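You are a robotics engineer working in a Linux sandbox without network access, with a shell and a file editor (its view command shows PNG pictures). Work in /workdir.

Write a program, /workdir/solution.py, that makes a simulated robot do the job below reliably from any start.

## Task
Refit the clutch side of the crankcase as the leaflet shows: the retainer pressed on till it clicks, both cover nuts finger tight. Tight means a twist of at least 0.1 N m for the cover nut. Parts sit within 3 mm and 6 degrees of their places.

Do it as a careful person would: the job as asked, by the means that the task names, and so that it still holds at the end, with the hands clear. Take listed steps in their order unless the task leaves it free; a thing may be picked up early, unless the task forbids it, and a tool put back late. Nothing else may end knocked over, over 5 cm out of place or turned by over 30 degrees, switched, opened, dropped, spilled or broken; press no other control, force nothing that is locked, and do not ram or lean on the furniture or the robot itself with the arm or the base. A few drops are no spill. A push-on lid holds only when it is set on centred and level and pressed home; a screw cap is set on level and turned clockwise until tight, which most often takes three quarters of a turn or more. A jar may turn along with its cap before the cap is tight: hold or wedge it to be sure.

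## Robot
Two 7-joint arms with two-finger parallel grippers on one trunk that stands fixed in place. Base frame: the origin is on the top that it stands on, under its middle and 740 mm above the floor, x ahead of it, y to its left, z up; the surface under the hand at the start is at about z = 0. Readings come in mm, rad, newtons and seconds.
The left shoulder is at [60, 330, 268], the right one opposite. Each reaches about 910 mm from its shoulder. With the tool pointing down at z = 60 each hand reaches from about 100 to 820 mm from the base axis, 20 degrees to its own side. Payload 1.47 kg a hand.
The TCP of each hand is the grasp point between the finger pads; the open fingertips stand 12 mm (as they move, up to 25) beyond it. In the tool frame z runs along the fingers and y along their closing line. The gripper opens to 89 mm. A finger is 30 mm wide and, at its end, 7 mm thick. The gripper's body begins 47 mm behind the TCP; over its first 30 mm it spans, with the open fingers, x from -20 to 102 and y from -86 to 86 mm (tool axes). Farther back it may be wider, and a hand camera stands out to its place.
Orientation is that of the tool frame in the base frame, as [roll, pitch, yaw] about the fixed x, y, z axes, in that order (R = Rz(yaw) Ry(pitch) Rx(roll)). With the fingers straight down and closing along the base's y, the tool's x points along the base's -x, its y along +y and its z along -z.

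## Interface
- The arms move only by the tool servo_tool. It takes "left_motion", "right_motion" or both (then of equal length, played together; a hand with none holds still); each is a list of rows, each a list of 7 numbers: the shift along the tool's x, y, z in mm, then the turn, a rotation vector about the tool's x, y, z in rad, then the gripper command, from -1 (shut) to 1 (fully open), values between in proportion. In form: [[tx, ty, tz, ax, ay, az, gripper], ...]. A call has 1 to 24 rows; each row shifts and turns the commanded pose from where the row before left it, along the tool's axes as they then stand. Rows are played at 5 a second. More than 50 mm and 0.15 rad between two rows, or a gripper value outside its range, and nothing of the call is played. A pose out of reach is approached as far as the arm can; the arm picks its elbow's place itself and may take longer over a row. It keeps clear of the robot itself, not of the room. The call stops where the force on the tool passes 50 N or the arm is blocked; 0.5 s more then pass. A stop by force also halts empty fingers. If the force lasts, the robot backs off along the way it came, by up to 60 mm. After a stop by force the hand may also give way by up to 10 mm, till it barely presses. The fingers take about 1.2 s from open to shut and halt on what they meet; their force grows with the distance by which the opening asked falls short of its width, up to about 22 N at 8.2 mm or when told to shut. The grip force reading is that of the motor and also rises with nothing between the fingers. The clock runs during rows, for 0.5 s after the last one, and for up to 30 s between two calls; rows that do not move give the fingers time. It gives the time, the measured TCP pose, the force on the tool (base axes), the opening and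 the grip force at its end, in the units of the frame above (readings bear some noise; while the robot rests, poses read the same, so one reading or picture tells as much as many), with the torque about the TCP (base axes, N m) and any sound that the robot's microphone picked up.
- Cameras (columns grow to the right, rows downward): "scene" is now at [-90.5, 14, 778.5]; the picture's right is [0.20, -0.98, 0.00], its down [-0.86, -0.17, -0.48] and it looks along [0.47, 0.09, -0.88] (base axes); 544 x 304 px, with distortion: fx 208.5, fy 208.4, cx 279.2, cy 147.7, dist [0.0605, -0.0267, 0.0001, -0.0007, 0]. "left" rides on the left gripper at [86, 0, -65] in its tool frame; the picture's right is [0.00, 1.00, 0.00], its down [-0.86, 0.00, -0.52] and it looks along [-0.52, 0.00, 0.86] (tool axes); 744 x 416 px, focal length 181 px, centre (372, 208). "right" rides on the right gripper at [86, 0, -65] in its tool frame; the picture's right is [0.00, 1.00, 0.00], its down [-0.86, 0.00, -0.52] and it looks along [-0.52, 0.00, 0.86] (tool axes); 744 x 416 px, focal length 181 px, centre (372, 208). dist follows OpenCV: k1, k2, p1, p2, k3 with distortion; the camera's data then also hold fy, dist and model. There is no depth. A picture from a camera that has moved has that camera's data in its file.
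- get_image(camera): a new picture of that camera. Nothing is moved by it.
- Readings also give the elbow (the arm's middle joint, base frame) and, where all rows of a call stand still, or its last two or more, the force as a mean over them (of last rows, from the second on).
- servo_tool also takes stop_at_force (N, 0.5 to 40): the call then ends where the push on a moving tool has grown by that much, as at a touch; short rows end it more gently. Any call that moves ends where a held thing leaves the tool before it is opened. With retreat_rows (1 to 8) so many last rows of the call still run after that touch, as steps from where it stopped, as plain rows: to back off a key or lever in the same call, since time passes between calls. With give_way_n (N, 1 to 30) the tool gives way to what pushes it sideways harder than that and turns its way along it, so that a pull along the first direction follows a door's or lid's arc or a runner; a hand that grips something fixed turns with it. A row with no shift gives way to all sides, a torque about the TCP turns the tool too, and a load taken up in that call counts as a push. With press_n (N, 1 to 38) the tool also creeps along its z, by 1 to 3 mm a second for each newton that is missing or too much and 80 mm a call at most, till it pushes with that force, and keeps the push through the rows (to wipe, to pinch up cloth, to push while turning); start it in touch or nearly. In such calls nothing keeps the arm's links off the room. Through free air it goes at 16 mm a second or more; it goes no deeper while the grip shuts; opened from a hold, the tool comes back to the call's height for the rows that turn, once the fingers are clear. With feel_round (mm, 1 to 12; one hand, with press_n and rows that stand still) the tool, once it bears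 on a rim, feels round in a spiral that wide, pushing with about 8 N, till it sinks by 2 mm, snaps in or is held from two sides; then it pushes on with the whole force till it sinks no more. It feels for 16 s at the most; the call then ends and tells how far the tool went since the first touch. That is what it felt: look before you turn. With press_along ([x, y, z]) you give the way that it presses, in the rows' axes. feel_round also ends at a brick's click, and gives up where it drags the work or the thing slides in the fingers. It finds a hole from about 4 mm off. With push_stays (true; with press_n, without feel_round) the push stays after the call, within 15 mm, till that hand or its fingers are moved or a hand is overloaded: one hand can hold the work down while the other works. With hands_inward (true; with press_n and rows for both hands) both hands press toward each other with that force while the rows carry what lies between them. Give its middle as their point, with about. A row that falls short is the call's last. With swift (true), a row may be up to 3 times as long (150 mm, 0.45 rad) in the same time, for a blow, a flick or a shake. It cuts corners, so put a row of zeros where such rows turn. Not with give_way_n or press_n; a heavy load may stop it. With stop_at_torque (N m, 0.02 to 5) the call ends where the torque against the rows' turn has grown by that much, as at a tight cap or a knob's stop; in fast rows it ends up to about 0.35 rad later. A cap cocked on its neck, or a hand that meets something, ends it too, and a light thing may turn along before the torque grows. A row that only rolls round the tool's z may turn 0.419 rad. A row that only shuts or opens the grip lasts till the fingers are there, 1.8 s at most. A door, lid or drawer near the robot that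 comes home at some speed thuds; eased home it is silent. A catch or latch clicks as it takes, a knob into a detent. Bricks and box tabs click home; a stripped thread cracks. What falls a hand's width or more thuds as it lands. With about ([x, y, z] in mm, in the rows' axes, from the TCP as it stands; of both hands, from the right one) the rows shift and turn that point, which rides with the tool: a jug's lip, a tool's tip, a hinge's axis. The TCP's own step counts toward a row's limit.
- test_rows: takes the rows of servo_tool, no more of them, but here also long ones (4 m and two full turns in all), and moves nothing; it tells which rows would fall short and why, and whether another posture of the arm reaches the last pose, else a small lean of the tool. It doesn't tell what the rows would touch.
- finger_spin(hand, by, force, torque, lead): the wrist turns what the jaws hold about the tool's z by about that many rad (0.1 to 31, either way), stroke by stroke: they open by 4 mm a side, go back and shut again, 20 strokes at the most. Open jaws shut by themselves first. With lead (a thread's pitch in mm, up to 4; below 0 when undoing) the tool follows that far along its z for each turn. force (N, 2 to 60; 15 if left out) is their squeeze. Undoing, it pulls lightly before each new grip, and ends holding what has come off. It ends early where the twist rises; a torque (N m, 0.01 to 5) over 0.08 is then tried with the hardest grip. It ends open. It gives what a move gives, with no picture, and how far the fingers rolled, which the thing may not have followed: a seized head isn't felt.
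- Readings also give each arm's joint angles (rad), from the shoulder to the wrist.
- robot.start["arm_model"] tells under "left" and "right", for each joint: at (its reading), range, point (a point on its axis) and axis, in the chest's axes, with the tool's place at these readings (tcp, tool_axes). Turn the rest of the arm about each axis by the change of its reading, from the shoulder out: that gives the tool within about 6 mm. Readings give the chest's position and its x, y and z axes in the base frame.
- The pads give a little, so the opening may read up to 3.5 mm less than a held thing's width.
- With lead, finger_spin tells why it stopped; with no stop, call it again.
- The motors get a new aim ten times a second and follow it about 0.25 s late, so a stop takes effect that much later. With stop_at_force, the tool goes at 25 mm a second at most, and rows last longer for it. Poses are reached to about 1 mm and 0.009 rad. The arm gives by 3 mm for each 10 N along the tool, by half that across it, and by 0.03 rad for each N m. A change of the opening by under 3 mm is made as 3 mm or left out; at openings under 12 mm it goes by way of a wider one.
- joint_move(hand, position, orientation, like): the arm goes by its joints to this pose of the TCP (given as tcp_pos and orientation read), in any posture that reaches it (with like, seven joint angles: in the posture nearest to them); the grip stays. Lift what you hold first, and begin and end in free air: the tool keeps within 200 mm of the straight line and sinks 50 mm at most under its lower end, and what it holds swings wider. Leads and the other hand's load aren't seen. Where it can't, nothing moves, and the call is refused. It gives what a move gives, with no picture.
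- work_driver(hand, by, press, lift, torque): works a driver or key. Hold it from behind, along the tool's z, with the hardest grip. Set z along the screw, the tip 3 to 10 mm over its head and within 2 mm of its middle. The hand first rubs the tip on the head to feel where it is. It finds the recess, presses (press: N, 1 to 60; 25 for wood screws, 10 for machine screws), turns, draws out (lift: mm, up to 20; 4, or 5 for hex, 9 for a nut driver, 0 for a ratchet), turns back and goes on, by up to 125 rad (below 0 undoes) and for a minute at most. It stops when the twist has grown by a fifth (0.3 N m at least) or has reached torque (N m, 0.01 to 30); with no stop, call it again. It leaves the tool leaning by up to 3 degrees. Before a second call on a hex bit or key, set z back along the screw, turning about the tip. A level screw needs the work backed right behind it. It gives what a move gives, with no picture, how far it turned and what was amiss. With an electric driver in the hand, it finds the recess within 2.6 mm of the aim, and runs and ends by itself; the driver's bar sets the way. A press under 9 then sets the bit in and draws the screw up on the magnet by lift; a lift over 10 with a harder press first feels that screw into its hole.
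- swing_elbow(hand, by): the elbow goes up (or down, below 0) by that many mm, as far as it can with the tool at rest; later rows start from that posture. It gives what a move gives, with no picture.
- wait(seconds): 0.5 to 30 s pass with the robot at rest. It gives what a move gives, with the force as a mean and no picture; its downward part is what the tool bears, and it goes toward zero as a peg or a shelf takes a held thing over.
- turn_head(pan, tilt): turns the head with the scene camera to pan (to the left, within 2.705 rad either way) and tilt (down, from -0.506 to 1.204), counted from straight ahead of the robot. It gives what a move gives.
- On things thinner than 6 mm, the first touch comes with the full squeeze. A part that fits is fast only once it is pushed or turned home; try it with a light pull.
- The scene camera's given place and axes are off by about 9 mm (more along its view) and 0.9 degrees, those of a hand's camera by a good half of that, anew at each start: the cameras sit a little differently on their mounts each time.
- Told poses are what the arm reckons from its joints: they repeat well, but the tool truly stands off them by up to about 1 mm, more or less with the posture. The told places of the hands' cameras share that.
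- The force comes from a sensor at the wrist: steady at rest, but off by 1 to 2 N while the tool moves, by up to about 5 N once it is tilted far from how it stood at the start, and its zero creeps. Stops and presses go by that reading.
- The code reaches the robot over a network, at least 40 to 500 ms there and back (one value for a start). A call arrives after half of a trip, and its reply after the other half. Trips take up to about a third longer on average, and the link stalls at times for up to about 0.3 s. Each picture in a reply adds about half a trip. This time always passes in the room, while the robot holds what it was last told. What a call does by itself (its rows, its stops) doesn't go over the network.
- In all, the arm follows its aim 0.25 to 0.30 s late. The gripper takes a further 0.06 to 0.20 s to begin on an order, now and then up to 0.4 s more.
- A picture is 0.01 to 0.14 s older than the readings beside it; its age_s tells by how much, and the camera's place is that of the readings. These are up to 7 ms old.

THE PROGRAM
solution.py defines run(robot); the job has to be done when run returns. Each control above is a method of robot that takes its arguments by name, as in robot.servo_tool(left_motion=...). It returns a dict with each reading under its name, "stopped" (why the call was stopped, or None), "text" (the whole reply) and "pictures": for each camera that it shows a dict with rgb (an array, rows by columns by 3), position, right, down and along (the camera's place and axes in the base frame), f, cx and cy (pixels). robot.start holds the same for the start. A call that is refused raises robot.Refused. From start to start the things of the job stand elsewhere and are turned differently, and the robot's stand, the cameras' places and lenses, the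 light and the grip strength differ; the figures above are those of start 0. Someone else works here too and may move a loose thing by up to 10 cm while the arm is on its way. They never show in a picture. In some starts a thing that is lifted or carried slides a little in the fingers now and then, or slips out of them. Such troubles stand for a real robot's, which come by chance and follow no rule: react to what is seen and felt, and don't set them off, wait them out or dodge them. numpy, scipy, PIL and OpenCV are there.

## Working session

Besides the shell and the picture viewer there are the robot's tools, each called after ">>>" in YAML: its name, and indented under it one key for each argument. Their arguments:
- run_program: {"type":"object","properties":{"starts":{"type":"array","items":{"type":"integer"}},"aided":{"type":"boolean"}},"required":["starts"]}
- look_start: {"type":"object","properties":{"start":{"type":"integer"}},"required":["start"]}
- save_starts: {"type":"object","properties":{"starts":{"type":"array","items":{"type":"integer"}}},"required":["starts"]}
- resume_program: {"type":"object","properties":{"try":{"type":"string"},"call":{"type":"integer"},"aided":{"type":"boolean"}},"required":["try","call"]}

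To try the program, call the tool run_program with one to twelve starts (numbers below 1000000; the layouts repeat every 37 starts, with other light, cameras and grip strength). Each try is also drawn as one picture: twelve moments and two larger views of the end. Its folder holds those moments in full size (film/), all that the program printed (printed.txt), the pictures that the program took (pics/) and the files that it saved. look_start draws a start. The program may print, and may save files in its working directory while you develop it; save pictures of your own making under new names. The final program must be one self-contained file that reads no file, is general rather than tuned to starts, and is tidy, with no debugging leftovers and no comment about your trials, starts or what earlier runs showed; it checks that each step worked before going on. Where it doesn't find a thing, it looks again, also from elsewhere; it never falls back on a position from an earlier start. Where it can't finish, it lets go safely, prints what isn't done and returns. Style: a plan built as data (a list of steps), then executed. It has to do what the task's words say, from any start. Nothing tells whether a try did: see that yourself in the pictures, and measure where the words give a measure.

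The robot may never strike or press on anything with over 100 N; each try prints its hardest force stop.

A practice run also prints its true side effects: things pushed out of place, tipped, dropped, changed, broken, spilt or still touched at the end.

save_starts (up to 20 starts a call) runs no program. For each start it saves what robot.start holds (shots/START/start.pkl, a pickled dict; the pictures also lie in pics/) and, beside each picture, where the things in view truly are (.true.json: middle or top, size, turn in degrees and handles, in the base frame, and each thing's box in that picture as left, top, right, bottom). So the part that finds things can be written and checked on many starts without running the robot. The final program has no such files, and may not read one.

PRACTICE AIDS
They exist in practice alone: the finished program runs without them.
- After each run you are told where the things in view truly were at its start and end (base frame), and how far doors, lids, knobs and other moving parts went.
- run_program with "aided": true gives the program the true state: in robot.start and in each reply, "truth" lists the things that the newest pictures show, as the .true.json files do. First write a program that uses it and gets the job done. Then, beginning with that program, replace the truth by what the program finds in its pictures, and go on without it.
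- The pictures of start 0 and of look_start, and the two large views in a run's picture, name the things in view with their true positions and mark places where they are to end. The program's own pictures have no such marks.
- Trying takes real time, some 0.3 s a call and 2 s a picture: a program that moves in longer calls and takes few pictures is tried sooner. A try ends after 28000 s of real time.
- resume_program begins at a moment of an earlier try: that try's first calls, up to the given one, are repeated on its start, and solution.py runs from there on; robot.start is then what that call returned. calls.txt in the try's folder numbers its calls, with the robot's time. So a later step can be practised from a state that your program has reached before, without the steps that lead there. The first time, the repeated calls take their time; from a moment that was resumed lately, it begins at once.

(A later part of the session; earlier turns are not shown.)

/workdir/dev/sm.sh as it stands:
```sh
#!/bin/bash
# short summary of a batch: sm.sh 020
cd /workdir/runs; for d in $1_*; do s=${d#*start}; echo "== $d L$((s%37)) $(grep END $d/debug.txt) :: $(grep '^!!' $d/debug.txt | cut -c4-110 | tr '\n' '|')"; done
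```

```bash
cd /workdir/dev; cat p6_look.py p7_find.py p8_bench.py
```

```text
from p5_room import *
#---
# ---------------------------------------------------------------- where to look from

def camera_at(place, yaw, lean):
    tool = pointing_down((0, 0, 0), yaw, lean)
    return shifted(tool, place - (tool @ MOUNT)[:3, 3])


def look_from(hand, room, poses, costs):
    """A picture from the cheapest of the poses to which the arm can follow the route."""
    opening = None if hand.load else FULL_OPENING
    for k in np.argsort(costs)[:12]:
        if np.isfinite(costs[k]) and hand.can_follow(room.route(hand, poses[k], opening)):
            room.travel(hand, poses[k], opening, rest=2)
            return hand.look()
    return None


def overview(hand, room, spot, height):
    """A picture from high over a spot, or from as near to that as the arm comes."""
    out = (spot - hand.shoulder) * (1, 1, 0)
    choices = np.array([(by, lean) for by in np.arange(-240, 321, 40) for lean in (0.3, 0, -0.25)])
    poses = np.array([camera_at(spot + by * out / norm(out) + UP * height, heading(out), lean) for by, lean in choices])
    poses[:, 2, 3] += room.lift_for(hand, poses, FULL_OPENING)
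    return look_from(hand, room, poses, np.abs(choices[:, 0]) / 120 - choices[:, 1] + 2 * hand.strain(poses))


def close_up(hand, room, target, earlier=(), height=115.0):
    """A near picture of a point, from another side than the earlier ones."""
    bearing = heading(target - hand.shoulder)
    poses = np.array([camera_at(target + (back * np.cos(yaw), back * np.sin(yaw), height), yaw, lean)
                      for yaw in bearing + np.radians(np.arange(-140, 141, 20))
                      for lean in (0, 0.3, 0.6, -0.3) for back in (-50, -15, 30, 75, 120, 170)])
    opening = hand.opening if hand.load else FULL_OPENING
    poses[:, 2, 3] += room.lift_for(hand, poses, opening)
    cameras = poses @ MOUNT
    rays = target - cameras[:, :3, 3]
    below = np.arctan2((rays * cameras[:, :3, 1]).sum(1), (rays * cameras[:, :3, 2]).sum(1))
    sight = target - np.linspace(0.1, 1, 40)[:, None] * rays[:, None]
    cost = (norm(rays) / 60 + hand.strain(poses) + 3 * (room.gap(sight, 1) < 0)
            + norm(poses[:, :3, 3] - hand.pose[:3, 3]) / 900 + norm(poses[:, :3, 0] - hand.pose[:3, 0]) / 8)
    cost[(below < -0.62) | (below > (0.0 if hand.load else 0.45))] = np.inf
    for shot in earlier:
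        seen = target - shot.camera[:3, 3]
        cost += 7 * np.maximum(0.7 - norm(rays / norm(rays)[:, None] - seen / norm(seen)), 0)
    return look_from(hand, room, poses, cost)
from p6_look import *
#---
# ---------------------------------------------------------------- the parts

def ramp(value, zero, one):
    return np.clip((value - zero) / (one - zero), 0, 1)


def steel(tint):
    return ramp(np.hypot(tint[..., 0], tint[..., 1] + 0.02), 0.18, 0.06) * ramp(tint[..., 2], -0.9, -0.5)


def white(tint):
    return steel(tint) * ramp(tint[..., 2], -0.6, -0.2)


def black(tint):
    return ramp(tint[..., 2], -0.3, -0.7) * ramp(norm(tint[..., :2]), 0.4, 0.2)


def gold(tint):
    return ramp(tint[..., 1] + 0.6 * tint[..., 0], 0.2, 0.45)


def brass(tint):
    return ramp(tint[..., 1] - tint[..., 0], 0.1, 0.4) * ramp(tint[..., 0], -0.6, -0.4) * (1 - 0.7 * wood(tint))


def orange(tint):
    return ramp(tint[..., 0], -0.3, -0.55)


def wood(tint):
    return ramp(np.hypot(tint[..., 0] + 0.18, tint[..., 1] - 0.28), 0.16, 0.07) * ramp(tint[..., 2], -0.5, -0.2)


def ring_of(radius, z, at=(0, 0)):
    return np.c_[polygon(radius, 12, at), np.full(12, z)]


@dataclass(eq=False)
class Part:
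    name: str
    shape: Shape
    paint: Callable                          # how well a tint fits it, from 0 to 1
    core: np.ndarray                         # points inside its material
    blot: tuple                              # radii: it fills the first two, not the last two
    period: float                            # the turn after which it looks the same; 0 if round
    leans: tuple                             # tilts at which it can rest
    width: float                             # between the fingers
    flanks: tuple                            # half length, foot and top of the faces to be gripped
    skirt: tuple = (0, 0)                    # radius and top of a wider foot that is not to be gripped
    closing: tuple = ()                      # the directions that the fingers may close in; all if empty
    reach: float = 9.0                       # how far its middle may be from the middle of its blot

    def __post_init__(self):
        self.corners = self.shape.corners()
        low, high = self.corners.min(0), self.corners.max(0)
        self.middle, self.size = (low + high) / 2, high - low
        self.small, self.oblong = self.size[0] < 30, self.period > 2
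        grid = np.meshgrid(*(np.linspace(a, b, int(b - a) // 20 + 2) for a, b in zip(low, high)))
        self.hull = np.reshape(grid, (3, -1)).T

    def yaws(self):
        count = max(1, round(self.period / min(0.27, 4 / self.size[0] ** 0.8)))
        return np.arange(count) * self.period / count

    def resting(self, spot, turn):
        """The pose with this attitude that stands on the spot."""
        pose = frame(turn=turn)
        middle = carry(pose, self.middle)
        return shifted(pose, spot - (*middle[:2], carry(pose, self.corners)[:, 2].min()))

    def attitudes(self):
        upright = [frame(turn=UP * yaw) for yaw in self.yaws()]
        leaning = [frame(turn=(*axis, 0)) for lean in self.leans if lean < 3
                   for axis in polygon(lean, 8 if lean < 1 else 16)]
        flipped = [pose @ frame(turn=(np.pi, 0, 0)) for pose in upright if np.pi in self.leans]
        return upright, leaning, flipped


BEARING = Part("needle bearing", needle_bearing(), brass, ring_of(7, 13.5), (0, 8, 14, 20),
               0, (0.6, np.pi / 2), 15.3, (0, 0, 14))
DRUM = Part("clutch drum", clutch_drum(), steel, ring_of(22, 12), (0, 26, 36, 44),
            np.pi / 3, (0.22, 2.65, np.pi), 60, (0, 0, 14), reach=12)
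SPROCKET = Part("rim sprocket", rim_sprocket(), black, ring_of(15.8, 5), (10, 18, 23, 30),
                np.pi / 3, (0.3, 0.58), 35.5, (0, 0, 9))
RETAINER = Part("retainer", retainer(), gold, np.r_[ring_of(5, 6), ring_of(10, 0.6)], (0, 10, 17, 24),
                0, (0.35, 0.65, 2.1, np.pi), 16, (0, 1.2, 10), (12.5, 1.2))
PLATE = Part("side plate", side_plate(), white, np.r_[ring_of(13, 1, (-22, 0)), ring_of(13, 1, (22, 0))],
             (0, 22, 54, 62), 2 * np.pi, (), 50.5, (12, 0, 2), closing=(np.pi / 2,), reach=24)
COVER = Part("cover", sprocket_cover(), orange, np.r_[ring_of(33, 20), ring_of(14, 20, (90, 0))],
             (0, 30, 120, 124), 2 * np.pi, (), 50.5, (0, 23, 34), (60, 23), (-0.5, -0.25, 0, 0.25, 0.5), 72)
NUT = Part("cover nut", cover_nut(), steel, ring_of(5.3, 11), (0, 8, 14, 20),
           np.pi / 3, (0.35, 0.7, 1.7, np.pi), 13, (3, 1.2, 12), (8.5, 1.2), tuple(np.arange(3) * np.pi / 3))
PARTS = (COVER, PLATE, DRUM, SPROCKET, RETAINER, BEARING, NUT)       # the plainest to see first


def likeness(part, pose, shots):
    """How well the edges and the colour in the pictures fit the part at this pose."""
    core = carry(pose, part.core)
    paint = [fit for shot in shots for fit in part.paint(shot.tints(core))[shot.open_to(core, part.shape)]]
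    return agreement(part.shape, pose, shots)[0] * min(0.3 + sum(paint) / (len(paint) + 1), 1)


def spun(part, pose, shots):
    """The pose turned about the part's own axis to where it agrees best."""
    poses = [pose @ frame(turn=UP * yaw) for yaw in part.yaws()]
    return pose if part.oblong else best_match(part.shape, poses, shots, [(0, 0, 0)], 0.6)[0][1]


def oddness(part, pose, ground):
    """What speaks against a pose: that it sinks into the ground, leans or is upside down."""
    lowest, tilt = carry(pose, part.corners)[:, 2].min(), tilt_of(pose)
    under = ground.height(carry(pose, part.core))
    sunk = max(np.median(under) - 8 * np.sin(tilt) ** 0.5, under.min()) - lowest - 2
    return 0.03 * max(sunk, 0) + 0.04 * (tilt > 0.01) + 0.05 * (tilt > 2.4)


def match_part(part, spot, shots, ground, reach):
    """Likeness and pose of the part as it best fits the pictures within reach of the spot."""
    low, step = ground.height(spot + ring_of(part.size[1] / 2, 0)).min(), max(1.5, reach / 6)
    raised = np.array([0, ground.height(spot) - low, spot[2] - part.middle[2] - low - 4])
    levels = np.unique(np.maximum(raised[:, None] + np.arange(0, 13, 4), 0) // 3 * 3)
    shifts = np.vstack([square_of_shifts(reach, step) + UP * z for z in levels])
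    found = []
    for turns, keep in zip(part.attitudes(), (2, 5, 1)):
        poses = [part.resting(np.r_[spot[:2], low], turn[:3, :3]) for turn in turns]
        for _, pose in best_match(part.shape, poses, shots, shifts, 0.4 * step, keep):
            tilt = 0.2 if abs(pose[2, 2]) < 0.999 else 0
            pose = refine(part.shape, pose, shots, (5, 5, 4, tilt, tilt, 0.2), (1.5 + 0.5 * step, 2))
            tilt = max(tilt, 0.05 * part.oblong)
            pose = refine(part.shape, spun(part, pose, shots), shots, (3, 3, 3, tilt, tilt, 0.2), (2, 1.5, 1.5))
            found.append((likeness(part, pose, shots) - oddness(part, pose, ground), pose))
    return max(found, key=lambda match: match[0])


# ---------------------------------------------------------------- the bench from above

def ring_mean(image, inner, outer):
    ticks = np.arange(-(outer // 2), outer // 2 + 1) * CELL
    radius = np.hypot(ticks, ticks[:, None])
    inside = ((inner <= radius) & (radius <= outer)).astype(np.float32)
    return cv2.filter2D(image.astype(np.float32), -1, inside / inside.sum())


class TopView:
    """Pictures fused into one view from above, each spot taken from the nearest ones."""

    def __init__(self, case, ground, green, shots):
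        grid = np.meshgrid(np.arange(-620, 660, CELL), np.arange(-400, 400, CELL), [0.0], indexing="ij")
        self.points, self.shots = carry(case, np.concatenate(grid, -1)), shots
        self.points[..., 2] = ground.height(self.points)
        points = self.points + 9 * UP
        coarse, total, weights = points[2::4, 2::4], np.zeros(points.shape), np.full(points.shape[:2], 1e-9)
        for shot in shots:
            free = shot.open_to(coarse.reshape(-1, 3)).reshape(coarse.shape[:2])
            weight = ndimage.binary_erosion(free) * (250 / norm(coarse - shot.camera[:3, 3])) ** 8
            weight = cv2.resize(weight.astype(np.float32), points.shape[1::-1])
            total += shot.tints(points) * weight[..., None]
            weights += weight
        self.seen = weights > 1e-4
        self.tint = np.where(self.seen[..., None], total / weights[..., None], green).astype(np.float32)
        self.green = self.seen & (norm(self.tint[..., :2] - green[:2]) < 0.06)
        levels = np.clip(self.tint * (250, 250, 90) + 128, 0, 255).astype(np.uint8)
        self.odd = ramp(norm(levels.astype(np.float32) - cv2.medianBlur(levels, 21)), 6, 50)
        bare, mat = np.argwhere(ndimage.binary_opening(self.green, np.ones((5, 5)))), 0 * levels[..., 0]
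        if len(bare):
            cv2.fillConvexPoly(mat, cv2.convexHull(bare[:, ::-1]), 1)
        self.on_bench = ndimage.binary_erosion(mat, iterations=3)

    def boards(self):
        """The outlines of the wooden boards."""
        wooden = ndimage.binary_opening((wood(self.tint) > 0.5) & self.on_bench, np.ones((3, 3)))
        labels, count = ndimage.label(ndimage.binary_closing(wooden, np.ones((3, 3))))
        patches = [self.points[labels == k + 1][:, :2] for k in range(count)]
        return [cv2.boxPoints(cv2.minAreaRect(patch.astype(np.float32))) for patch in patches if len(patch) > 500]

    def spots(self, part, taken, ground):
        """Where the colours suggest that the part lies, the likeliest first."""
        paint = part.paint(self.tint) * (self.odd if part.small else 1)
        merit = ring_mean(paint, *part.blot[:2]) - ring_mean(paint, *part.blot[2:])
        floor = ground.height(self.points, 0)
        merit *= self.on_bench & self.seen & (taken.height(self.points, 0) < floor + 4)
        merit *= np.where(floor > 12, 0.4, 1)
        peaks = (merit == ndimage.maximum_filter(merit, part.blot[1] + 3)) & (merit > 0.08)
        return sorted(zip(merit[peaks], self.points[peaks]), key=lambda spot: -spot[0])

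    def sightings(self, part, spots, ground):
        """Poses at which the part may lie near these spots, the likeliest first."""
        found = []
        for merit, spot in spots:
            shots = [shot for shot in self.shots if shot.open_to(spot[None] + 10 * UP)[0]]
            shots = sorted(shots, key=lambda shot: norm(shot.camera[:3, 3] - spot))[:3]
            score, pose = match_part(part, spot, shots, ground, part.reach)
            found.append((merit ** 2 * score, pose))
        return [pose for rank, pose in sorted(found, key=lambda match: -match[0]) if rank > 0.002]
from p7_find import *
#---
# ---------------------------------------------------------------- the work place

POLE = Shape(1).rod(32, 0, 900, flanks=False).rod(55, 0, 60, flanks=False)
ARM_FOOT = Shape(1).rod(66, 0, 30, flanks=False).rod(56, 30, 190, flanks=False)
WALL = Shape(1).block(rectangle(-1500, 1500, -15, 300), 0, 2000)
SURVEY = (-350, -240, -120, 10, 140, 270, 400)       # along the crankcase's x
SURE = 0.34                                          # the likeness of a part that is really there


class Bench:
    """What is known of the work place, and the looking that keeps it up to date."""

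    def __init__(self, robot):
        self.hands = [Hand(robot, name) for name in ("left", "right")]
        self.hand = self.case = self.green = self.view = None
        self.room = Room()                   # all that the hand has to keep clear of
        self.ground = Room()                 # all that a part can lie on
        self.loose = {}                      # by step: the pose of the part that waits for it
        self.room.put("pole", POLE, np.eye(4))

    def fix(self, name, bulk, pose, screen=None):
        self.room.put(name, bulk, pose)
        self.ground.put(name, bulk, pose)
        if screen:
            self.hand.screens[name] = screen, pose

    def lay(self, step, pose):
        """Notes where the step's part lies loose; None if it is in the hand or lost."""
        self.room.remove(step)
        self.ground.remove(step)
        self.hand.screens.pop(step, None)
        self.loose.pop(step, None)
        if pose is not None:
            self.loose[step] = pose
            self.room.put(step, step.part.shape, pose)

    def find_case(self, robot):
        """Finds the crankcase, and picks the hand that is nearer to it."""
        shots = [Shot(hand, robot.start["pictures"][hand.name], hand.opening) for hand in self.hands]
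        for turn in (1.2, -1.2, 0, None):
            score, self.case = max(map(find_crankcase, shots), key=lambda match: match[0])
            if score > 0.4:
                break
            if turn is None:
                raise Mishap("the crankcase is not in sight")
            for hand in self.hands:
                hand.play(hand.swing(hand.pose, hand.from_arm([380, hand.to_arm(hand.pose)[1], 460, turn, 0, 0])), 2)
            shots = [hand.look() for hand in self.hands]
        self.hand, helper = sorted(self.hands, key=lambda hand: norm(hand.shoulder - self.case[:3, 3]))
        _, bearing, _, turn, _, _ = helper.to_arm(helper.pose)
        helper.play(helper.swing(helper.pose, helper.from_arm([230, bearing, 620, turn, 0, 0]), step=44))
        self.hand.wall = find_wall(self.case, shots)
        self.room.put("wall", WALL, self.hand.wall)
        self.room.put("case", crankcase_bulk(), self.case)
        return [shot for shot in shots if shot.hand is self.hand]

    def measure_case(self):
        """Pictures of the crankcase from three sides, which give its pose and the camera's."""
        hand, middle = self.hand, carry(self.case, (50, 0, 0))
        for height, spread in ((230, 1.9), (250, 1.5)):
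            shots = []
            for turn in np.array([spread, 0, -spread]) * (np.sign(hand.to_arm(hand.pose)[3]) or 1):
                yaw = heading(middle - hand.shoulder) + turn
                pose = camera_at(middle + (50 * np.cos(yaw), 50 * np.sin(yaw), height), yaw, 0)
                if not shots:
                    self.room.travel(hand, frame((*pose[:2, 3], hand.pose[2, 3]), pose[:3, :3]), rest=0)
                self.room.travel(hand, pose, rest=2)
                shots.append(hand.look())
            case = calibrate(hand, self.case, shots)
            log("cal", [agreement(CASE, case, [shot])[0] for shot in shots])  #dbg
            if min(agreement(CASE, case, [shot])[0] for shot in shots) > 0.45:
                self.case = case
                return shots
            hand.eye = np.eye(4)
        raise Mishap("the crankcase could not be measured")

    def get_to_know(self, robot, steps):
        """Finds the fixed things, and a likely place for each step's part."""
        first = self.find_case(robot)
        hand, shots = self.hand, self.measure_case()
        hand.grey = grey_tint(self.case, shots)
        self.green = bench_tint(self.case, shots)
        self.fix("case", crankcase_bulk(), self.case, CASE)
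        leaflet = find_leaflet(self.case, shots + first)[1]
        self.room.put("leaflet", leaflet_bulk(), leaflet)
        hand.screens["leaflet"] = PAGE_EDGES, leaflet @ ON_STAND
        hand.screens["pole"] = POLE, np.eye(4)
        for each in self.hands:
            foot = frame(each.shoulder * (1, 1, 0))
            self.room.put(each.name, ARM_FOOT, foot)
            hand.screens[each.name] = ARM_FOOT, foot
        for shot in shots:
            shot.screens = list(hand.screens.values())
        self.view = self.survey(1, shots)
        for k, outline in enumerate(self.view.boards()):
            self.fix(("board", k), Shape(1).block(outline, 0, 10), np.eye(4))
        for part in PARTS:
            waiting = [step for step in steps if step.part is part]
            most = 7 if part is NUT else 1 if part.oblong else 3
            for step, pose in zip(waiting, self.sightings(self.view, part, self.room, most)):
                self.lay(step, pose)
                log("seen", step.name, self.say(pose))  #dbg

    def say(self, pose):  #dbg
        pose = inverse(self.case) @ pose  #dbg
        return "%s tilt %.1f yaw %.1f" % (pose[:3, 3].round(1), np.degrees(tilt_of(pose)), np.degrees(heading(pose[:3, 0])))  #dbg
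  #dbg
    def survey(self, side, shots=()):
        spots = [carry(self.case, (x, 110 * side * (-1) ** k, 0)) for k, x in enumerate(SURVEY)]
        return self.look_over(spots, 270, shots)

    def look_over(self, spots, height, shots=()):
        shots = list(shots) + [overview(self.hand, self.room, spot, height) for spot in spots]
        return TopView(self.case, self.ground, self.green, [shot for shot in shots if shot])

    def sightings(self, view, part, taken, most):
        spots = [spot for spot in view.spots(part, taken, self.ground) if not self.is_fixture(part, spot[1])]
        return [pose for pose in view.sightings(part, spots[:most], self.ground)
                if not self.is_fixture(part, carry(pose, part.middle))]

    def leads(self, part, last):
        """Places to look for a part at: where it last was, near there, then anywhere."""
        def sighted(view, most):
            taken = Room({name: thing for name, thing in self.room.things.items()
                          if name not in self.loose or not name.part.small})
            return [carry(pose, part.middle) for pose in self.sightings(view, part, taken, 2 * most)[:most]]

        most = 4 if part.small else 2
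        if last is not None:
            spot = carry(last, part.middle)
            yield spot
            aside = np.cross(spot - self.hand.shoulder, UP)
            view = self.look_over([spot * (1, 1, 0) + side * aside / norm(aside) for side in (70, -70)], 220)
            yield from sighted(view, most)
        yield from sighted(self.view, most)
        for side in (-1, 1):
            self.view = self.survey(side)
            yield from sighted(self.view, 2 * most)

    def is_fixture(self, part, spot):
        """Whether what looks like a small part is a bolt head of the crankcase or a fitted nut."""
        places = [pose[:3, 3] for shape, pose in self.ground.things.values() if shape is NUT.shape]
        places += list(carry(self.case, np.c_[BOLTS, np.zeros(4)]))
        return part.small and any(norm((spot - place)[:2]) < 9 for place in places)

    def inspect(self, part, spot):
        """The part's pose and the close pictures that show it, or None if it is not at the spot."""
        shots, reach = [], max(9, part.reach / 3)
        for least in np.array([0.55, 1]) * (SURE + 0.14 * part.oblong):
            shot = close_up(self.hand, self.room, spot, shots, 165 if part is COVER else 115)
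            if shot is None:
                return None
            shots.append(shot)
            score, pose = match_part(part, spot, shots, self.ground, reach)
            log("  inspect", part.name, round(score, 2), round(likeness(part, pose, [shot]), 2), self.say(pose))  #dbg
            if score < least or likeness(part, pose, [shot]) < 0.5 * score:
                return None
        spot = carry(pose, part.middle)
        rivals = [other for other in PARTS if other is not part and other.small and part.small]
        if any(match_part(other, spot, shots, self.ground, 4.5)[0] > score for other in rivals):
            log("  rival")  #dbg
            return None
        return None if self.is_fixture(part, spot) else (pose, shots)

    def locate(self, step):
        """The pose of a part for the step, with the close pictures that show it."""
        part, last, empty = step.part, self.loose.get(step), []
        for spot in self.leads(part, last):
            if sum(norm(spot - tried) < 8 for tried in empty) > 1:
                continue
            self.lay(step, part.resting(spot - UP * part.middle[2], np.eye(3) if last is None else last[:3, :3]))
            found = self.inspect(part, spot)
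            self.lay(step, None)
            if found:
                for other, pose in list(self.loose.items()):
                    if other.part.small and norm(carry(pose, other.part.middle) - carry(found[0], part.middle)) < 10:
                        self.lay(other, None)
                self.lay(step, found[0])
                return found
            empty.append(spot)
        raise Lost(f"the {part.name} is nowhere to be seen")
```

```bash
cd /workdir/dev; cat p9_grip.py p10_job.py
```

```text
from p8_bench import *
#---
# ---------------------------------------------------------------- how to grip

LEAST_LEAN, MOST_LEAN = -0.6, 1.15           # of the tool, at the bench
LEVEL = 0.05                                 # a part that tilts less than this counts as level
DETOUR = 4.0                                 # the cost of setting a part down to grip it anew
JAW_PLAY = 14.0                              # by which the open fingers are wider than the part


@dataclass(eq=False)
class Load:
    part: Part
    held: np.ndarray                         # the part's pose in the tool's frame
    width: float

    def lean(self):
        """The tool's lean at which the part is level."""
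        return float(np.arctan2(self.held[0, 2], -self.held[2, 2]))


@dataclass(eq=False)
class Grip:
    held: np.ndarray
    width: float                             # of the part where the fingers meet it
    opening: float                           # of the fingers before they close
    spare: float                             # how much higher the fingers would still hold it
    direct: bool                             # whether the part can go straight to its seat


def bite(part, leans, asides, depths):
    """For each grip: the share of the part's flank between the pads, and whether they reach its skirt."""
    half, foot, top = part.flanks
    radius, rim = part.skirt

    def covered(across, up, margin):
        x = np.outer(np.cos(leans), across) + np.outer(np.sin(leans), up) - asides[:, None]
        z = np.outer(np.sin(leans), across) - np.outer(np.cos(leans), up) - depths[:, None]
        return (np.abs(x) < 15 + margin) & (z < margin)

    across, up = np.meshgrid(np.linspace(-half, half, 5), (np.arange(10) - 4.5) / 10 * (top - foot))
    chord = np.linspace(-1, 1, 9) * np.sqrt(max(radius ** 2 - part.width ** 2 / 4, 0))
    skirt = covered(chord, np.full(9, rim - (foot + top) / 2), 0.9).any(1) & (radius > 0)
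    return covered(across.ravel(), up.ravel(), 0).mean(1), skirt


def grips_on(part, pose):
    """Tool poses in the part's frame that grip it, with their leans, widths, spare depths and costs."""
    half, foot, top = part.flanks
    tilted = tilt_of(pose) > LEVEL
    free = not part.closing or (tilted and part.small)
    ways = heading(pose[2]) * tilted + np.arange(12) * np.pi / 12 if free else part.closing
    turns = [(way + side, lean) for way in ways for side in (np.pi / 2, -np.pi / 2) for lean in np.arange(-4, 25) * 0.15]
    frames = np.array([pointing_down(UP * (foot + top) / 2, *turn) for turn in turns])
    world = pose @ frames
    lean, roll = np.arctan2(world[:, 2, 0], -world[:, 2, 2]), np.abs(world[:, 2, 1])
    usable = np.flatnonzero((lean > LEAST_LEAN - 0.01) & (lean < MOST_LEAN) & (roll < (0.2 if free else 0.4)))
    k, aside, depth = np.reshape(np.meshgrid(usable, (0, -5, 5, -10, 10), np.arange(-3, 11.0)), (3, -1))
    k = k.astype(int)
    against = np.array(turns)[k, 1]
    share, skirt = bite(part, against, aside, depth)
    spare = sum(bite(part, against, aside, depth - less)[0] > 0.25 for less in range(1, 8))
    widths = np.where(skirt, 2 * part.skirt[0], part.width)
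    costs = (3 * (1 - share) + np.abs(aside) / 8 + 1.2 * np.abs(lean[k]) + 4 * roll[k] + 2 * skirt
             + 8 * np.maximum(against - MOST_LEAN, 0) + 0.1 * np.abs(depth - (top - foot) / 2 - 1.5))
    keep = (share > 0.25) & (widths < 70)
    grips = frames[k][keep]
    tips = np.array([tip_reach(width) for width in widths[keep]])
    grips[:, :3, 3] += grips[:, :3, 0] * aside[keep, None] + grips[:, :3, 2] * (depth[keep] - tips)[:, None]
    return grips, against[keep], widths[keep], spare[keep], costs[keep]
from p9_grip import *
#---
# ---------------------------------------------------------------- the job

@dataclass(eq=False)
class Step:
    name: str
    part: Part
    seat: tuple                              # where the part's foot belongs, on the crankcase
    entry: float                             # the foot's height where it meets the shaft or stud
    finish: str                              # "slide", "click" or "screw"
    feeler: tuple                            # where (x), how far open and how high the fingers feel it
    drop: float = 0.0                        # how far above its seat it may be let go
    keyed: bool = False                      # whether it has to be turned like the part before it


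PLAN = [
    Step("needle bearing on the shaft", BEARING, (0, 0, 66.3), 84.5, "slide", (0, 13, 81)),
    Step("clutch drum on the bearing", DRUM, (0, 0, 55), 71, "slide", (0, 32, 69)),
    Step("rim sprocket on the splines", SPROCKET, (0, 0, 69), 84.5, "slide", (0, 29, 78), keyed=True),
    Step("retainer pressed on", RETAINER, (0, 0, 81), 84.5, "click", (0, 0, 91)),
    Step("side plate on the studs", PLATE, (90, 0, 70), 103, "slide", (90, 33, 72), drop=9),
    Step("cover on the studs", COVER, (0, 0, 72), 103, "slide", (90, 24, 95)),
    Step("first cover nut tight", NUT, (STUDS[0], 0, 95), 103, "screw", (STUDS[0], 9, 107)),
    Step("second cover nut tight", NUT, (STUDS[1], 0, 95), 103, "screw", (STUDS[1], 9, 107)),
]
MOST_TRIES = 8
THREAD_PITCH, NUT_TWIST = 1.25, 0.2          # mm, N m


def step_before(step):
    return PLAN[PLAN.index(step) - 1] if step is not PLAN[0] else None


class Fitter:
    def __init__(self, robot, bench):
        self.robot, self.bench, self.hand, self.room = robot, bench, bench.hand, bench.room
        self.fitted = {}                     # by step: the pose of its part
        self.failed = []                     # tool poses at which a grip came to nothing
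        self.doubted = None                  # a step whose part may have been disturbed since

    # ------------------------------------------------------------ picking up and setting down

    def seats(self, step):
        """All poses at which the step's part is at home."""
        case, period = self.bench.case, step.part.period
        if step.part is NUT or not period:
            period = np.pi / 12
        turn = heading(self.fitted[step_before(step)][:, 0]) - heading(case[:, 0]) if step.keyed else 0
        return np.array([case @ frame(step.seat, UP * (turn + yaw)) for yaw in np.arange(0, 6.28, period)])

    def seat_efforts(self, step, grips):
        """For each grip and each seat, how hard it is to set the part there."""
        tools = (self.seats(step)[None] @ grips[:, None]).reshape(-1, 4, 4)
        efforts = self.room.effort(self.hand, tools, [step.part.width + 9], -step.drop - 1)
        return efforts.reshape(len(grips), -1)

    def can_reach(self, tool, above, opening=None):
        route = self.room.route(self.hand, shifted(tool, above * UP), opening)
        return route is not None and self.hand.can_follow(route + [tool])

    def choose_grip(self, step, pose, direct):
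        """The best grip that the arm can get to."""
        hand, room, part = self.hand, self.room, step.part
        grips, leans, widths, spares, costs = grips_on(part, pose)
        tools = pose @ grips
        direct = direct & (widths == part.width) & (part.oblong or (tilt_of(pose) < LEVEL) & (leans == 0))
        costs += hand.strain(tools)
        for failed in self.failed:
            costs += 1.5 * (norm(tools[:, :3, 3] - failed[:3, 3]) < 25) * (tools[:, :3, 1] @ failed[:3, 1]) ** 8
        order = np.argsort(costs + DETOUR * ~direct)[:np.isfinite(costs).sum()]
        flat = part is PLATE and pose[2, 3] < self.bench.ground.height(pose[:3, 3]) + 2
        for first in range(0, len(order), 1200):
            batch = order[first:first + 1200]
            efforts = np.full((len(batch), 2), np.inf)
            for width in np.unique(widths[batch]):
                same = widths[batch] == width
                for narrow in (0, 1):
                    openings = width + 2, width + JAW_PLAY / (1 + narrow)
                    efforts[same, narrow] = room.effort(hand, tools[batch[same]], openings, -3 if flat else 1.2) + narrow
            total, later = costs[batch] + efforts.min(1), np.full(len(batch), DETOUR)
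            hopeful = [k for k in np.argsort(total) if direct[batch[k]] and np.isfinite(total[k])][:150]
            if hopeful:
                later[hopeful] = np.minimum(self.seat_efforts(step, grips[batch[hopeful]]).min(1), DETOUR)
            total += later
            for k in unlike(tools[batch], total, 10):
                best = batch[k]
                opening = widths[best] + JAW_PLAY / (1 + efforts[k].argmin())
                if self.can_reach(tools[best], 35, opening):
                    log("  grip", "cost %.2f" % total[k], "lean %.2f" % leans[best], "tool", self.bench.say(tools[best]), "held", inverse(grips[best])[:3, 3], "open", opening, "direct", later[k] < DETOUR)  #dbg
                    return Grip(inverse(grips[best]), widths[best], opening, spares[best], later[k] < DETOUR)
        raise Mishap("no grip on it is in reach")

    def seen_again(self, part, pose, shots):
        """The pose of a resting part, corrected by a new picture, and its likeness there."""
        shot = self.hand.look()
        if tilt_of(pose) < LEVEL:
            seen = refine(part.shape, pose, [shot], (2, 2, 0, 0, 0, 0.05 * bool(part.period)))
        else:
            seen = refine(part.shape, pose, shots + [shot], (2, 2, 2, 0.05, 0.05, 0.05))
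        log("  again", seen[:3, 3] - pose[:3, 3], round(likeness(part, seen, [shot]), 2))  #dbg
        return seen, likeness(part, seen, [shot])

    def take_hold(self, step, pose, shots, direct):
        """Closes the fingers on a part. Tells whether it is held so that it can go to its seat."""
        hand, bench, part = self.hand, self.bench, step.part
        bench.lay(step, None)
        try:
            grip = self.choose_grip(step, pose, direct)
        finally:
            bench.lay(step, pose)
        self.room.travel(hand, shifted(pose @ inverse(grip.held), 35 * UP), grip.opening, rest=2)
        pose, score = self.seen_again(part, pose, shots)
        if score < 0.5 * SURE:
            raise Mishap("it is no longer where it was")
        tool = pose @ inverse(grip.held)
        self.failed.append(tool)
        if not (hand.sink(shifted(tool, 22 * UP), 4, 5) and hand.sink(shifted(tool, 8 * UP), 4, 5) and hand.sink(tool)):
            log("  touched", hand.pose[2, 3] - tool[2, 3], hand.force, "spare", grip.spare)  #dbg
            hand.rise(max(tip_reach(grip.width) - tip_reach(grip.opening), 0) + 0.4)
            if hand.pose[2, 3] - tool[2, 3] > grip.spare + 1 + 3 * (part is PLATE):
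                raise Mishap("something is in the fingers' way")
        hand.set_opening(0)
        log("  shut", hand.opening, hand.pose[:3, 3] - tool[:3, 3], hand.force)  #dbg
        if not part.width - 3.5 < hand.opening < grip.width + 3.5:
            hand.set_opening(grip.opening)
            raise Mishap("the fingers missed it")
        self.failed.pop()
        across = hand.pose[:3, 1]
        pose = shifted(pose, across * ((hand.pose @ grip.held - pose)[:3, 3] @ across))
        pose = self.seen_again(part, pose, shots)[0]
        hand.load = Load(part, inverse(hand.pose) @ pose, min(hand.opening, part.width))
        log("  held", hand.load.held[:3, 3])  #dbg
        bench.lay(step, None)
        return grip.direct

    def lift_off(self, step):
        pose = self.hand.pose @ self.hand.load.held
        if not self.hand.rise(25, step=5, stop_at_force=15):
            self.bench.lay(step, pose)
            self.let_go()
            raise Mishap("it does not come free")

    def set_down(self, step):
        """Sets the held part down level, on a bare spot where it is easy to grip."""
        hand, room, view, load = self.hand, self.room, self.bench.view, self.hand.load
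        case = self.bench.case
        bare = ndimage.binary_closing(view.green, np.ones((3, 3))) & (room.height(view.points) == 0)
        clear = ndimage.distance_transform_edt(bare) * CELL
        spots = view.points[::14, ::14][clear[::14, ::14] > 30]
        out = (spots - hand.shoulder)[:, :2]
        tools, costs = [], []
        for yaw in np.arange(12) * np.pi / 6:
            tool = pointing_down((0, 0, 0), yaw, np.clip(load.lean(), LEAST_LEAN, MOST_LEAN))
            part = load.part.resting(np.zeros(3), (tool @ load.held)[:3, :3])
            tools.append(shifted(np.tile(part @ inverse(load.held), (len(spots), 1, 1)), spots))
            cells = (spots[:, None] + carry(part, load.part.hull) - view.points[0, 0]) @ case[:3, :2] / CELL
            gap = ndimage.map_coordinates(clear, np.moveaxis(cells, -1, 0), order=0).min(1)
            turn = wrap(heading(part[:, 0]) - np.arctan2(out[:, 1], out[:, 0])
                        - heading(case[:, 0]) + heading(case[:3, 3] - hand.shoulder))
            costs.append(np.maximum(45 - gap, 0) / 10 + 9 * (gap < 4) + np.abs(norm(out) - 420) / 200
                         + norm(spots - hand.pose[:3, 3]) / 300 + load.part.oblong * np.abs(turn))
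        tools = np.concatenate(tools)
        costs = np.concatenate(costs) + room.effort(hand, shifted(tools, 20 * UP), [FULL_OPENING], 0)
        for k in unlike(tools, costs, 15):
            if self.can_reach(tools[k], 25):
                break
        else:
            raise Mishap("there is no place to set it down")
        room.travel(hand, shifted(tools[k], 25 * UP))
        hand.sink(shifted(tools[k], -4 * UP), 2.5)
        log("  set down", self.bench.say(hand.pose @ load.held), hand.reply["stopped"])  #dbg
        self.bench.lay(step, hand.pose @ load.held)
        self.let_go(JAW_PLAY)

    def let_go(self, play=9.0):
        self.hand.load = None
        self.hand.set_opening(self.hand.opening + play)
        self.hand.rise(30, step=8)

    # ------------------------------------------------------------ fitting

    def foot(self):
        return (self.hand.pose @ self.hand.load.held)[2, 3]

    def lower(self, height, aim=None):
        """Lowers the held part, in line with a tool pose, until it touches or its foot is this high."""
        aim = self.hand.pose if aim is None else aim
        self.hand.sink(shifted(aim, UP * (height - (aim @ self.hand.load.held)[2, 3])))
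        log("  lowered", self.bench.say(self.hand.pose @ self.hand.load.held), bool(self.hand.reply["stopped"]))  #dbg

    def press(self, force, **options):
        """Presses the held part down. Tells whether it clicked."""
        self.hand.play([], rest=3, press_n=force, press_along=[float(x) for x in -self.hand.pose[2, :3]], **options)
        log("  press", force, options, self.bench.say(self.hand.pose @ self.hand.load.held), self.hand.reply["stopped"], [x for x in self.hand.reply["text"].split("\n") if "heard" in x or "went" in x])  #dbg
        return "snap" in self.hand.reply["text"] or "click" in self.hand.reply["text"]

    def line_up(self, step):
        """Brings the held part right over its seat. Gives the tool's pose for the seat."""
        hand, load, part = self.hand, self.hand.load, step.part
        above, grip, seats = step.entry - step.seat[2] + 10, inverse(load.held), self.seats(step)
        for k in unlike(seats, self.seat_efforts(step, grip[None])[0], 8):
            if self.can_reach(seats[k] @ grip, above):
                break
        else:
            raise Mishap("the seat is out of reach with this grip")
        self.room.travel(hand, shifted(seats[k] @ grip, above * UP), rest=2)
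        shot = hand.look()
        carried = hand.pose @ load.held
        spread = (2, 2, 1, 0.02, 0.02, 0.05) if part.oblong else (2, 2, 0, 0, 0, 0.05 * bool(part.period))
        seen = refine(part.shape, carried, [shot], spread)
        case = refine(CASE, self.bench.case, [shot], (1, 1, 0, 0, 0, 0.003))
        log("  hover", "slid", (inverse(hand.pose) @ seen - load.held)[:3, 3], np.degrees(rotvec(seen @ inverse(carried))), round(likeness(part, seen, [shot]), 2), "case", (case - self.bench.case)[:3, 3], round(agreement(CASE, case, [shot])[0], 2), "open", hand.opening)  #dbg
        if norm(seen[:3, 3] - carried[:3, 3]) > 2.5 and not part.oblong or likeness(part, seen, [shot]) < 0.12:
            raise Mishap("it has shifted in the fingers")
        load.held = inverse(hand.pose) @ seen
        aim = case @ inverse(self.bench.case) @ seats[k] @ inverse(load.held)
        hand.sink(shifted(aim, (above - 7) * UP), 4, 5)
        return aim

    def slide(self, step, aim):
        """Lowers the part over its shaft or studs, and feels for the way in where it catches."""
        home = step.seat[2] + step.drop + 3
        self.lower(step.seat[2] - 1, aim)
        for force, width in ((8, 3), (10, 4), (12, 5)):
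            if self.foot() > home:
                self.press(force, feel_round=width)
                self.lower(step.seat[2] - 1)
        if self.foot() > home + 6 * step.part.oblong:
            raise Mishap("it does not go on")
        self.let_go()

    def click(self, step, aim):
        self.lower(step.seat[2], aim)
        if not (self.press(16) or self.press(18, feel_round=3) or self.press(22, feel_round=4)):
            raise Mishap("no click was heard")
        self.let_go()

    def spin(self, way, **options):
        """Turns the nut in the fingers, clockwise if way is 1, until something ends it."""
        hand = self.hand
        for _ in range(4):
            hand.note(self.robot.finger_spin(hand=hand.name, by=31 * way, force=20, lead=THREAD_PITCH * way, **options))
            log("  spin", self.bench.say(hand.pose), hand.reply["stopped"], [x for x in hand.reply["text"].split("\n") if "rolled" in x or "heard" in x], hand.opening)  #dbg
            if hand.reply["stopped"] or hand.opening < NUT.width + 3:
                break
        return hand.reply["stopped"] or ""

    def screw(self, step, aim):
        self.lower(step.entry - 2, aim)
        self.hand.load = None
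        tight = "torque asked for" in self.spin(1, torque=NUT_TWIST)
        self.let_go(6)
        if not tight:
            raise Mishap("it did not come tight")

    def unscrew(self, step):
        hand, load = self.hand, self.hand.load
        self.bench.lay(step, hand.pose @ load.held)
        hand.load = None
        self.spin(-1)
        if abs(hand.opening - NUT.width) > 3:
            self.let_go(6)
            raise Mishap("it does not come off the stud")
        hand.load = load
        self.bench.lay(step, None)

    def check(self, step):
        """Looks at the fitted part and feels how high it stands."""
        hand, bench, part = self.hand, self.bench, step.part
        x, opening, top = step.feeler
        seat = self.seats(step)[0]
        self.fitted.pop(step, None)
        bench.lay(step, seat)
        yaws = heading(bench.case[:, 0]) + np.arange(0, 6.28, np.pi if part.oblong else np.pi / 6)
        tools = np.array([pointing_down(carry(bench.case, (x, 0, top + tip_reach(opening))), yaw) for yaw in yaws])
        tool = tools[np.argmin(hand.strain(tools) + norm(tools[:, :3, 0] - hand.pose[:3, 0]) / 4)]
        self.room.travel(hand, shifted(tool, UP * (112 - top)), 60, rest=2)
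        shot = hand.look()
        pose = refine(part.shape, spun(part, seat, [shot]), [shot], (1, 1, 0, 0, 0, 0.05))
        score = likeness(part, pose, [shot])
        hand.set_opening(opening)
        if hand.sink(shifted(tool, 5 * UP), 4, 5):
            hand.sink(shifted(tool, -4 * UP), 1)
        proud = hand.pose[2, 3] - tool[2, 3]
        log("  check", bench.say(pose), round(score, 2), "proud %.1f" % proud, hand.opening)  #dbg
        hand.rise(115 - top, step=10)
        if score < 0.12 or abs(proud) > 2.5:
            raise Mishap(f"the {part.name} does not sit right")
        self.fitted[step] = frame(seat[:3, 3], pose[:3, :3])
        bench.lay(step, None)
        bench.fix(step, part.shape, self.fitted[step], part.shape)

    def pick_up(self, step):
        """Takes a part for the step, setting it down and gripping it anew until it is held squarely."""
        for _ in range(6):
            pose, shots = self.bench.locate(step)
            if tilt_of(pose) < LEVEL and not step.part.oblong:
                pose = frame(pose[:3, 3], UP * heading(pose[:, 0]))
            off_seat = norm((pose[:3, 3] - carry(self.bench.case, step.seat))[:2])
            at_seat = pose[2, 3] > 50 and off_seat < 25
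            if self.doubted and not at_seat:
                doubted, self.doubted = self.doubted, None
                self.check(doubted)
                continue
            direct = self.take_hold(step, pose, shots, not at_seat)
            if step.finish == "screw" and at_seat and off_seat < 4:
                self.unscrew(step)
            self.lift_off(step)
            if direct:
                return
            self.set_down(step)
        raise Mishap("it could not be gripped squarely")

    def fit(self, step):
        self.pick_up(step)
        aim = self.line_up(step)
        self.doubted = step_before(step)
        self.bench.loose[step] = self.seats(step)[0]
        getattr(self, step.finish)(step, aim)
        self.check(step)
        self.doubted = None

    def free_hand(self, step):
        """After a mishap: sets down what is still held, or notes where it fell, and backs off."""
        hand = self.hand
        for _ in range(3):
            try:
                if hand.load and hand.holds():
                    self.lift_off(step)
                    self.set_down(step)
                break
            except (Mishap, self.robot.Refused) as trouble:
                print(f"{step.name}: {trouble}")
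        if hand.load and not hand.holds():
            pose = hand.pose @ hand.load.held
            middle = carry(pose, step.part.middle)
            self.bench.lay(step, step.part.resting(np.r_[middle[:2], self.bench.ground.height(middle)], pose[:3, :3]))
            hand.load = None
        elif hand.load:
            self.lower(0)
            self.bench.lay(step, hand.pose @ hand.load.held)
            self.let_go()
        hand.rise(30, step=10)


def unlike(poses, costs, most):
    """The indices of the cheapest poses, passing over those that are much like an earlier one."""
    costs = costs.copy()
    for _ in range(most):
        if not np.isfinite(costs).any():
            return
        k = costs.argmin()
        yield k
        gaps = np.abs(poses - poses[k])
        costs[(gaps[:, :3, :3].max((1, 2)) < 0.2) & (gaps[:, :3, 3].max(1) < 80)] = np.inf


def run(robot):
    bench = Bench(robot)
    try:
        bench.get_to_know(robot, PLAN)
    except (Mishap, robot.Refused) as trouble:
        print(f"Nothing is fitted: {trouble}")
        return
    fitter, tries = Fitter(robot, bench), dict.fromkeys(PLAN, 0)
    while waiting := [step for step in PLAN if step not in fitter.fitted]:
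        step = waiting[0]
        if tries[step] >= MOST_TRIES:
            break
        tries[step] += 1
        try:
            log("STEP", step.name, round(fitter.hand.reply["time"]))  #dbg
            fitter.fit(step)
        except (Mishap, robot.Refused) as trouble:
            print(f"{step.name}: {trouble}")
            tries[step] += 3 * isinstance(trouble, Lost)
            fitter.free_hand(step)
    bench.hand.rise(100)
    log("END", round(fitter.hand.reply["time"]), "mem", __import__("resource").getrusage(0).ru_maxrss // 1024, "cpu", round(__import__("time").process_time()))  #dbg
    print("Not done: " + "; ".join(step.name for step in waiting) if waiting else "All is fitted and checked.")
```

```bash
cd /workdir/dev; cat data.py lg.py vw.py; ls ../runs | tail -20; ls ../tmp | head -80; ./sm.sh 020 | cut -c1-600
```

```text
import sys;sys.path.insert(0,'/workdir/dev')
from lg import *
DIRS={}
for d in sorted(glob.glob('/workdir/runs/01[3-7]_*')):
    import os
    if os.path.exists(d+'/meta.pkl') and not d.endswith('014_start26') and not d.endswith('014_start10'): DIRS[int(d.split('start')[1])]=d
MOVED={24:'bearing',25:'cover',29:'drum',30:'cover',35:'retainer',4:'drum'}
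def layout(s):
    d=DIRS[s];m=pickle.load(open(d+'/meta.pkl','rb'));h=H();m['shots']=[]
    L=readlog(d);h.eye=L[-1]['eye'];h.name=L[-1]['hand'];h.shoulder=np.array([60,330. if h.name=='left' else -330,268]);m['hand']=h
    for l in L:
        x=mkshot(h,l['told'],l['rgb'],l['opening']);x.tag=l['tag'];x.opening=l['opening'];m['shots'].append(x)
    m['survey']=[x for x in m['shots'] if x.tag in('cal','survey')]
    m['parts']=[]
    for t in m['truth']:
        n=t['name'].split()[-1]
        if n in('board','leaflet'): continue
        c=np.array(t['centre']);ss=sorted([x for x in m['shots'] if x.tag==t['name']],key=lambda x:norm(x.camera[:3,3]-c))
        if n=='nut':
            other=[np.array(u['centre']) for u in m['truth'] if u['name']==t['name'] and u is not t]
            al=[x for x in m['shots'] if x.tag==t['name']]
            order=[u for u in m['truth'] if u['name']==t['name']]
            if len(al)==2*len(order): k=[u is t for u in order].index(True);ss=al[2*k:2*k+2]
            else: ss=[x for x in ss if norm(x.camera[:3,3]-c)<200][:2]
        m['parts'].append((n,t,ss))
    return m
def crop(x,c,mm=40,size=200):
    uv=x.pixels(np.array([c],float))[0];z=carry(inverse(x.camera),c)[2];k=size/(2*mm*x.focal/z)
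    return cv2.warpAffine(x.rgb.clip(0,255).astype(np.uint8),np.array([[k,0,size/2-k*uv[0]],[0,k,size/2-k*uv[1]]]),(size,size),flags=cv2.INTER_CUBIC)
import pickle,sys,glob
sys.path.insert(0,'/workdir/dev')
from p3_vision import *
from mont import mont
np.set_printoptions(precision=2,suppress=True,linewidth=200)
class H:
    def __init__(s): s.eye=np.eye(4);s.grey=np.zeros(3)
def mkshot(h,told,rgb,opening):
    return Shot(h,dict(f=181.1,cx=372,cy=208,right=told[:3,0],down=told[:3,1],along=told[:3,2],position=told[:3,3],rgb=rgb),opening)
def readlog(d):
    import os
    if os.path.exists(d+'/log.pkl'): return pickle.load(open(d+'/log.pkl','rb'))
    f=open(d+'/log.stream','rb');L=[]
    while True:
        try: L.append(pickle.load(f))
        except Exception: return L
def load(n):
    d=glob.glob('/workdir/runs/%03d_*'%n)[0];L=readlog(d);hs=dict(left=H(),right=H());out=[]
    for l in L:
        s=mkshot(hs[l['hand']],l['told'],l['rgb'],l['opening']);s.tag=l['tag'];s.eye0=l['eye'];s.opening=l['opening'];hs[l['hand']].eye=l['eye'];out.append(s)
    return out
def ov(s,items,size=500,pad=8,box=None):
    uvs=[s.pixels(carry(P,s.edges(sh,P)[0])) for sh,P in items]
    uv=uvs[0] if box is None else np.array(box,float).reshape(2,2)
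    if len(uv)==0: uv=s.pixels(carry(items[0][1],items[0][0].corners()))
    lo=np.maximum(uv.min(0),0)-pad;hi=np.minimum(uv.max(0),(744,416))+pad;c=(lo+hi)/2;k=size/(hi-lo).max()
    im=cv2.warpAffine(s.rgb.clip(0,255).astype(np.uint8),np.array([[k,0,size/2-k*c[0]],[0,k,size/2-k*c[1]]]),(size,size),flags=cv2.INTER_CUBIC)
    for uv,col in zip(uvs,[(255,0,255),(0,255,255),(255,255,0),(255,0,0),(0,255,0)]*5):
        for p in (uv-c)*k+size/2:
            if abs(p).max()<5000: cv2.circle(im,(int(round(p[0])),int(round(p[1]))),1,col,-1)
    return im
def show(T): return '%s rv %s'%(T[:3,3],np.degrees(rotvec(T)))
"""vw.py run tag-substring first count [point in base coords] : crops of logged pictures"""
import sys,glob
from data import *
def shots(run):
    L=readlog(glob.glob('/workdir/runs/%s*'%run)[0]);out=[]
    for l in L:
        h=H();h.eye=l['eye'];h.grey=l.get('grey',np.zeros(3));x=mkshot(h,l['told'],l['rgb'],l['opening']);x.tag=l['tag'];x.time=l['time'];x.held=l.get('held');x.opening=l['opening'];out.append(x)
    return out
if __name__=='__main__':
    S=[x for x in shots(sys.argv[1]) if float(sys.argv[2])<=x.time<=float(sys.argv[3])];ims=[]
    c=eval(sys.argv[4]) if len(sys.argv)>4 else None;mm=float(sys.argv[5]) if len(sys.argv)>5 else 60
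    for x in S:
        if c is not None and (carry(inverse(x.camera),c)[2]<20 or norm(x.camera[:3,3]-c)>(float(sys.argv[6]) if len(sys.argv)>6 else 260)): continue
        im=crop(x,np.array(c,float),mm,360) if c is not None else cv2.resize(x.rgb.astype(np.uint8),(558,312))
        cv2.putText(im,'%.0f'%x.time,(3,15),0,.5,(255,0,0),1);ims.append(im)
    mont(ims[:12],4 if c is not None else 3,'tmp/a.png')
017_start28
017_start29
017_start30
017_start31
017_start32
017_start33
017_start35
017_start36
018_start53
019_start53
020_start38
020_start40
020_start42
020_start44
020_start47
020_start59
020_start63
020_start71
021_start71
022_start38
a.png
b.png
c.png
case.pkl
cases.pkl
collect_solution.py
dev_backup1
fits.pkl
fitsa.pkl
fitsb.pkl
fitsc.pkl
m1.png
m2.png
o1
o2
sol_020.py
state.pkl
top.pkl
== 020_start38 L1 END 361 mem 337 cpu 84 :: rim sprocket on the splines: the rim sprocket is nowhere to be seen|rim sprocket on the splines: the rim sprocket is nowhere to be seen|Not done: rim sprocket on the splines; retainer pressed on; side plate on the studs; cover on the studs; fi|
== 020_start40 L3 END 250 mem 317 cpu 72 :: needle bearing on the shaft: no grip on it is in reach|needle bearing on the shaft: no grip on it is in reach|needle bearing on the shaft: no grip on it is in reach|needle bearing on the shaft: no grip on it is in reach|needle bearing on the shaft: no grip on it is in reach|needle bearing on the shaft: no grip on it is in reach|needle bearing on the shaft: no grip on it is in reach|needle bearing on the shaft: no grip on it is in reach|Not done: needle bearing on the shaft; clutch drum on the bearing; rim sprocket on the splines; retainer pr|
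== 020_start42 L5 END 820 mem 312 cpu 84 :: second cover nut tight: it slipped out of the fingers|All is fitted and checked.|
== 020_start44 L7 END 682 mem 360 cpu 127 :: rim sprocket on the splines: it slipped out of the fingers|rim sprocket on the splines: the rim sprocket is nowhere to be seen|rim sprocket on the splines: the rim sprocket is nowhere to be seen|Not done: rim sprocket on the splines; retainer pressed on; side plate on the studs; cover on the studs; fi|
== 020_start47 L10 END 1051 mem 368 cpu 140 :: second cover nut tight: the seat is out of reach with this grip|second cover nut tight: the seat is out of reach with this grip|second cover nut tight: the seat is out of reach with this grip|second cover nut tight: the seat is out of reach with this grip|second cover nut tight: the seat is out of reach with this grip|second cover nut tight: the seat is out of reach with this grip|second cover nut tight: the seat is out of reach with this grip|second cover nut tight: the seat is out of reach with this grip|Not done: second cover nut tight|
== 020_start59 L22 END 1151 mem 347 cpu 131 :: rim sprocket on the splines: it does not go on|All is fitted and checked.|
== 020_start63 L26 END 694 mem 362 cpu 127 :: side plate on the studs: the fingers missed it|side plate on the studs: the side plate is nowhere to be seen|side plate on the studs: the side plate is nowhere to be seen|Not done: side plate on the studs; cover on the studs; first cover nut tight; second cover nut tight|
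== 020_start71 L34 END 480 mem 310 cpu 91 :: needle bearing on the shaft: it could not be gripped squarely|needle bearing on the shaft: it slipped out of the fingers|needle bearing on the shaft: no grip on it is in reach|needle bearing on the shaft: no grip on it is in reach|needle bearing on the shaft: no grip on it is in reach|needle bearing on the shaft: no grip on it is in reach|needle bearing on the shaft: no grip on it is in reach|needle bearing on the shaft: no grip on it is in reach|Not done: needle bearing on the shaft; clutch drum on the bearing; rim sprocket on the splines; retainer
```

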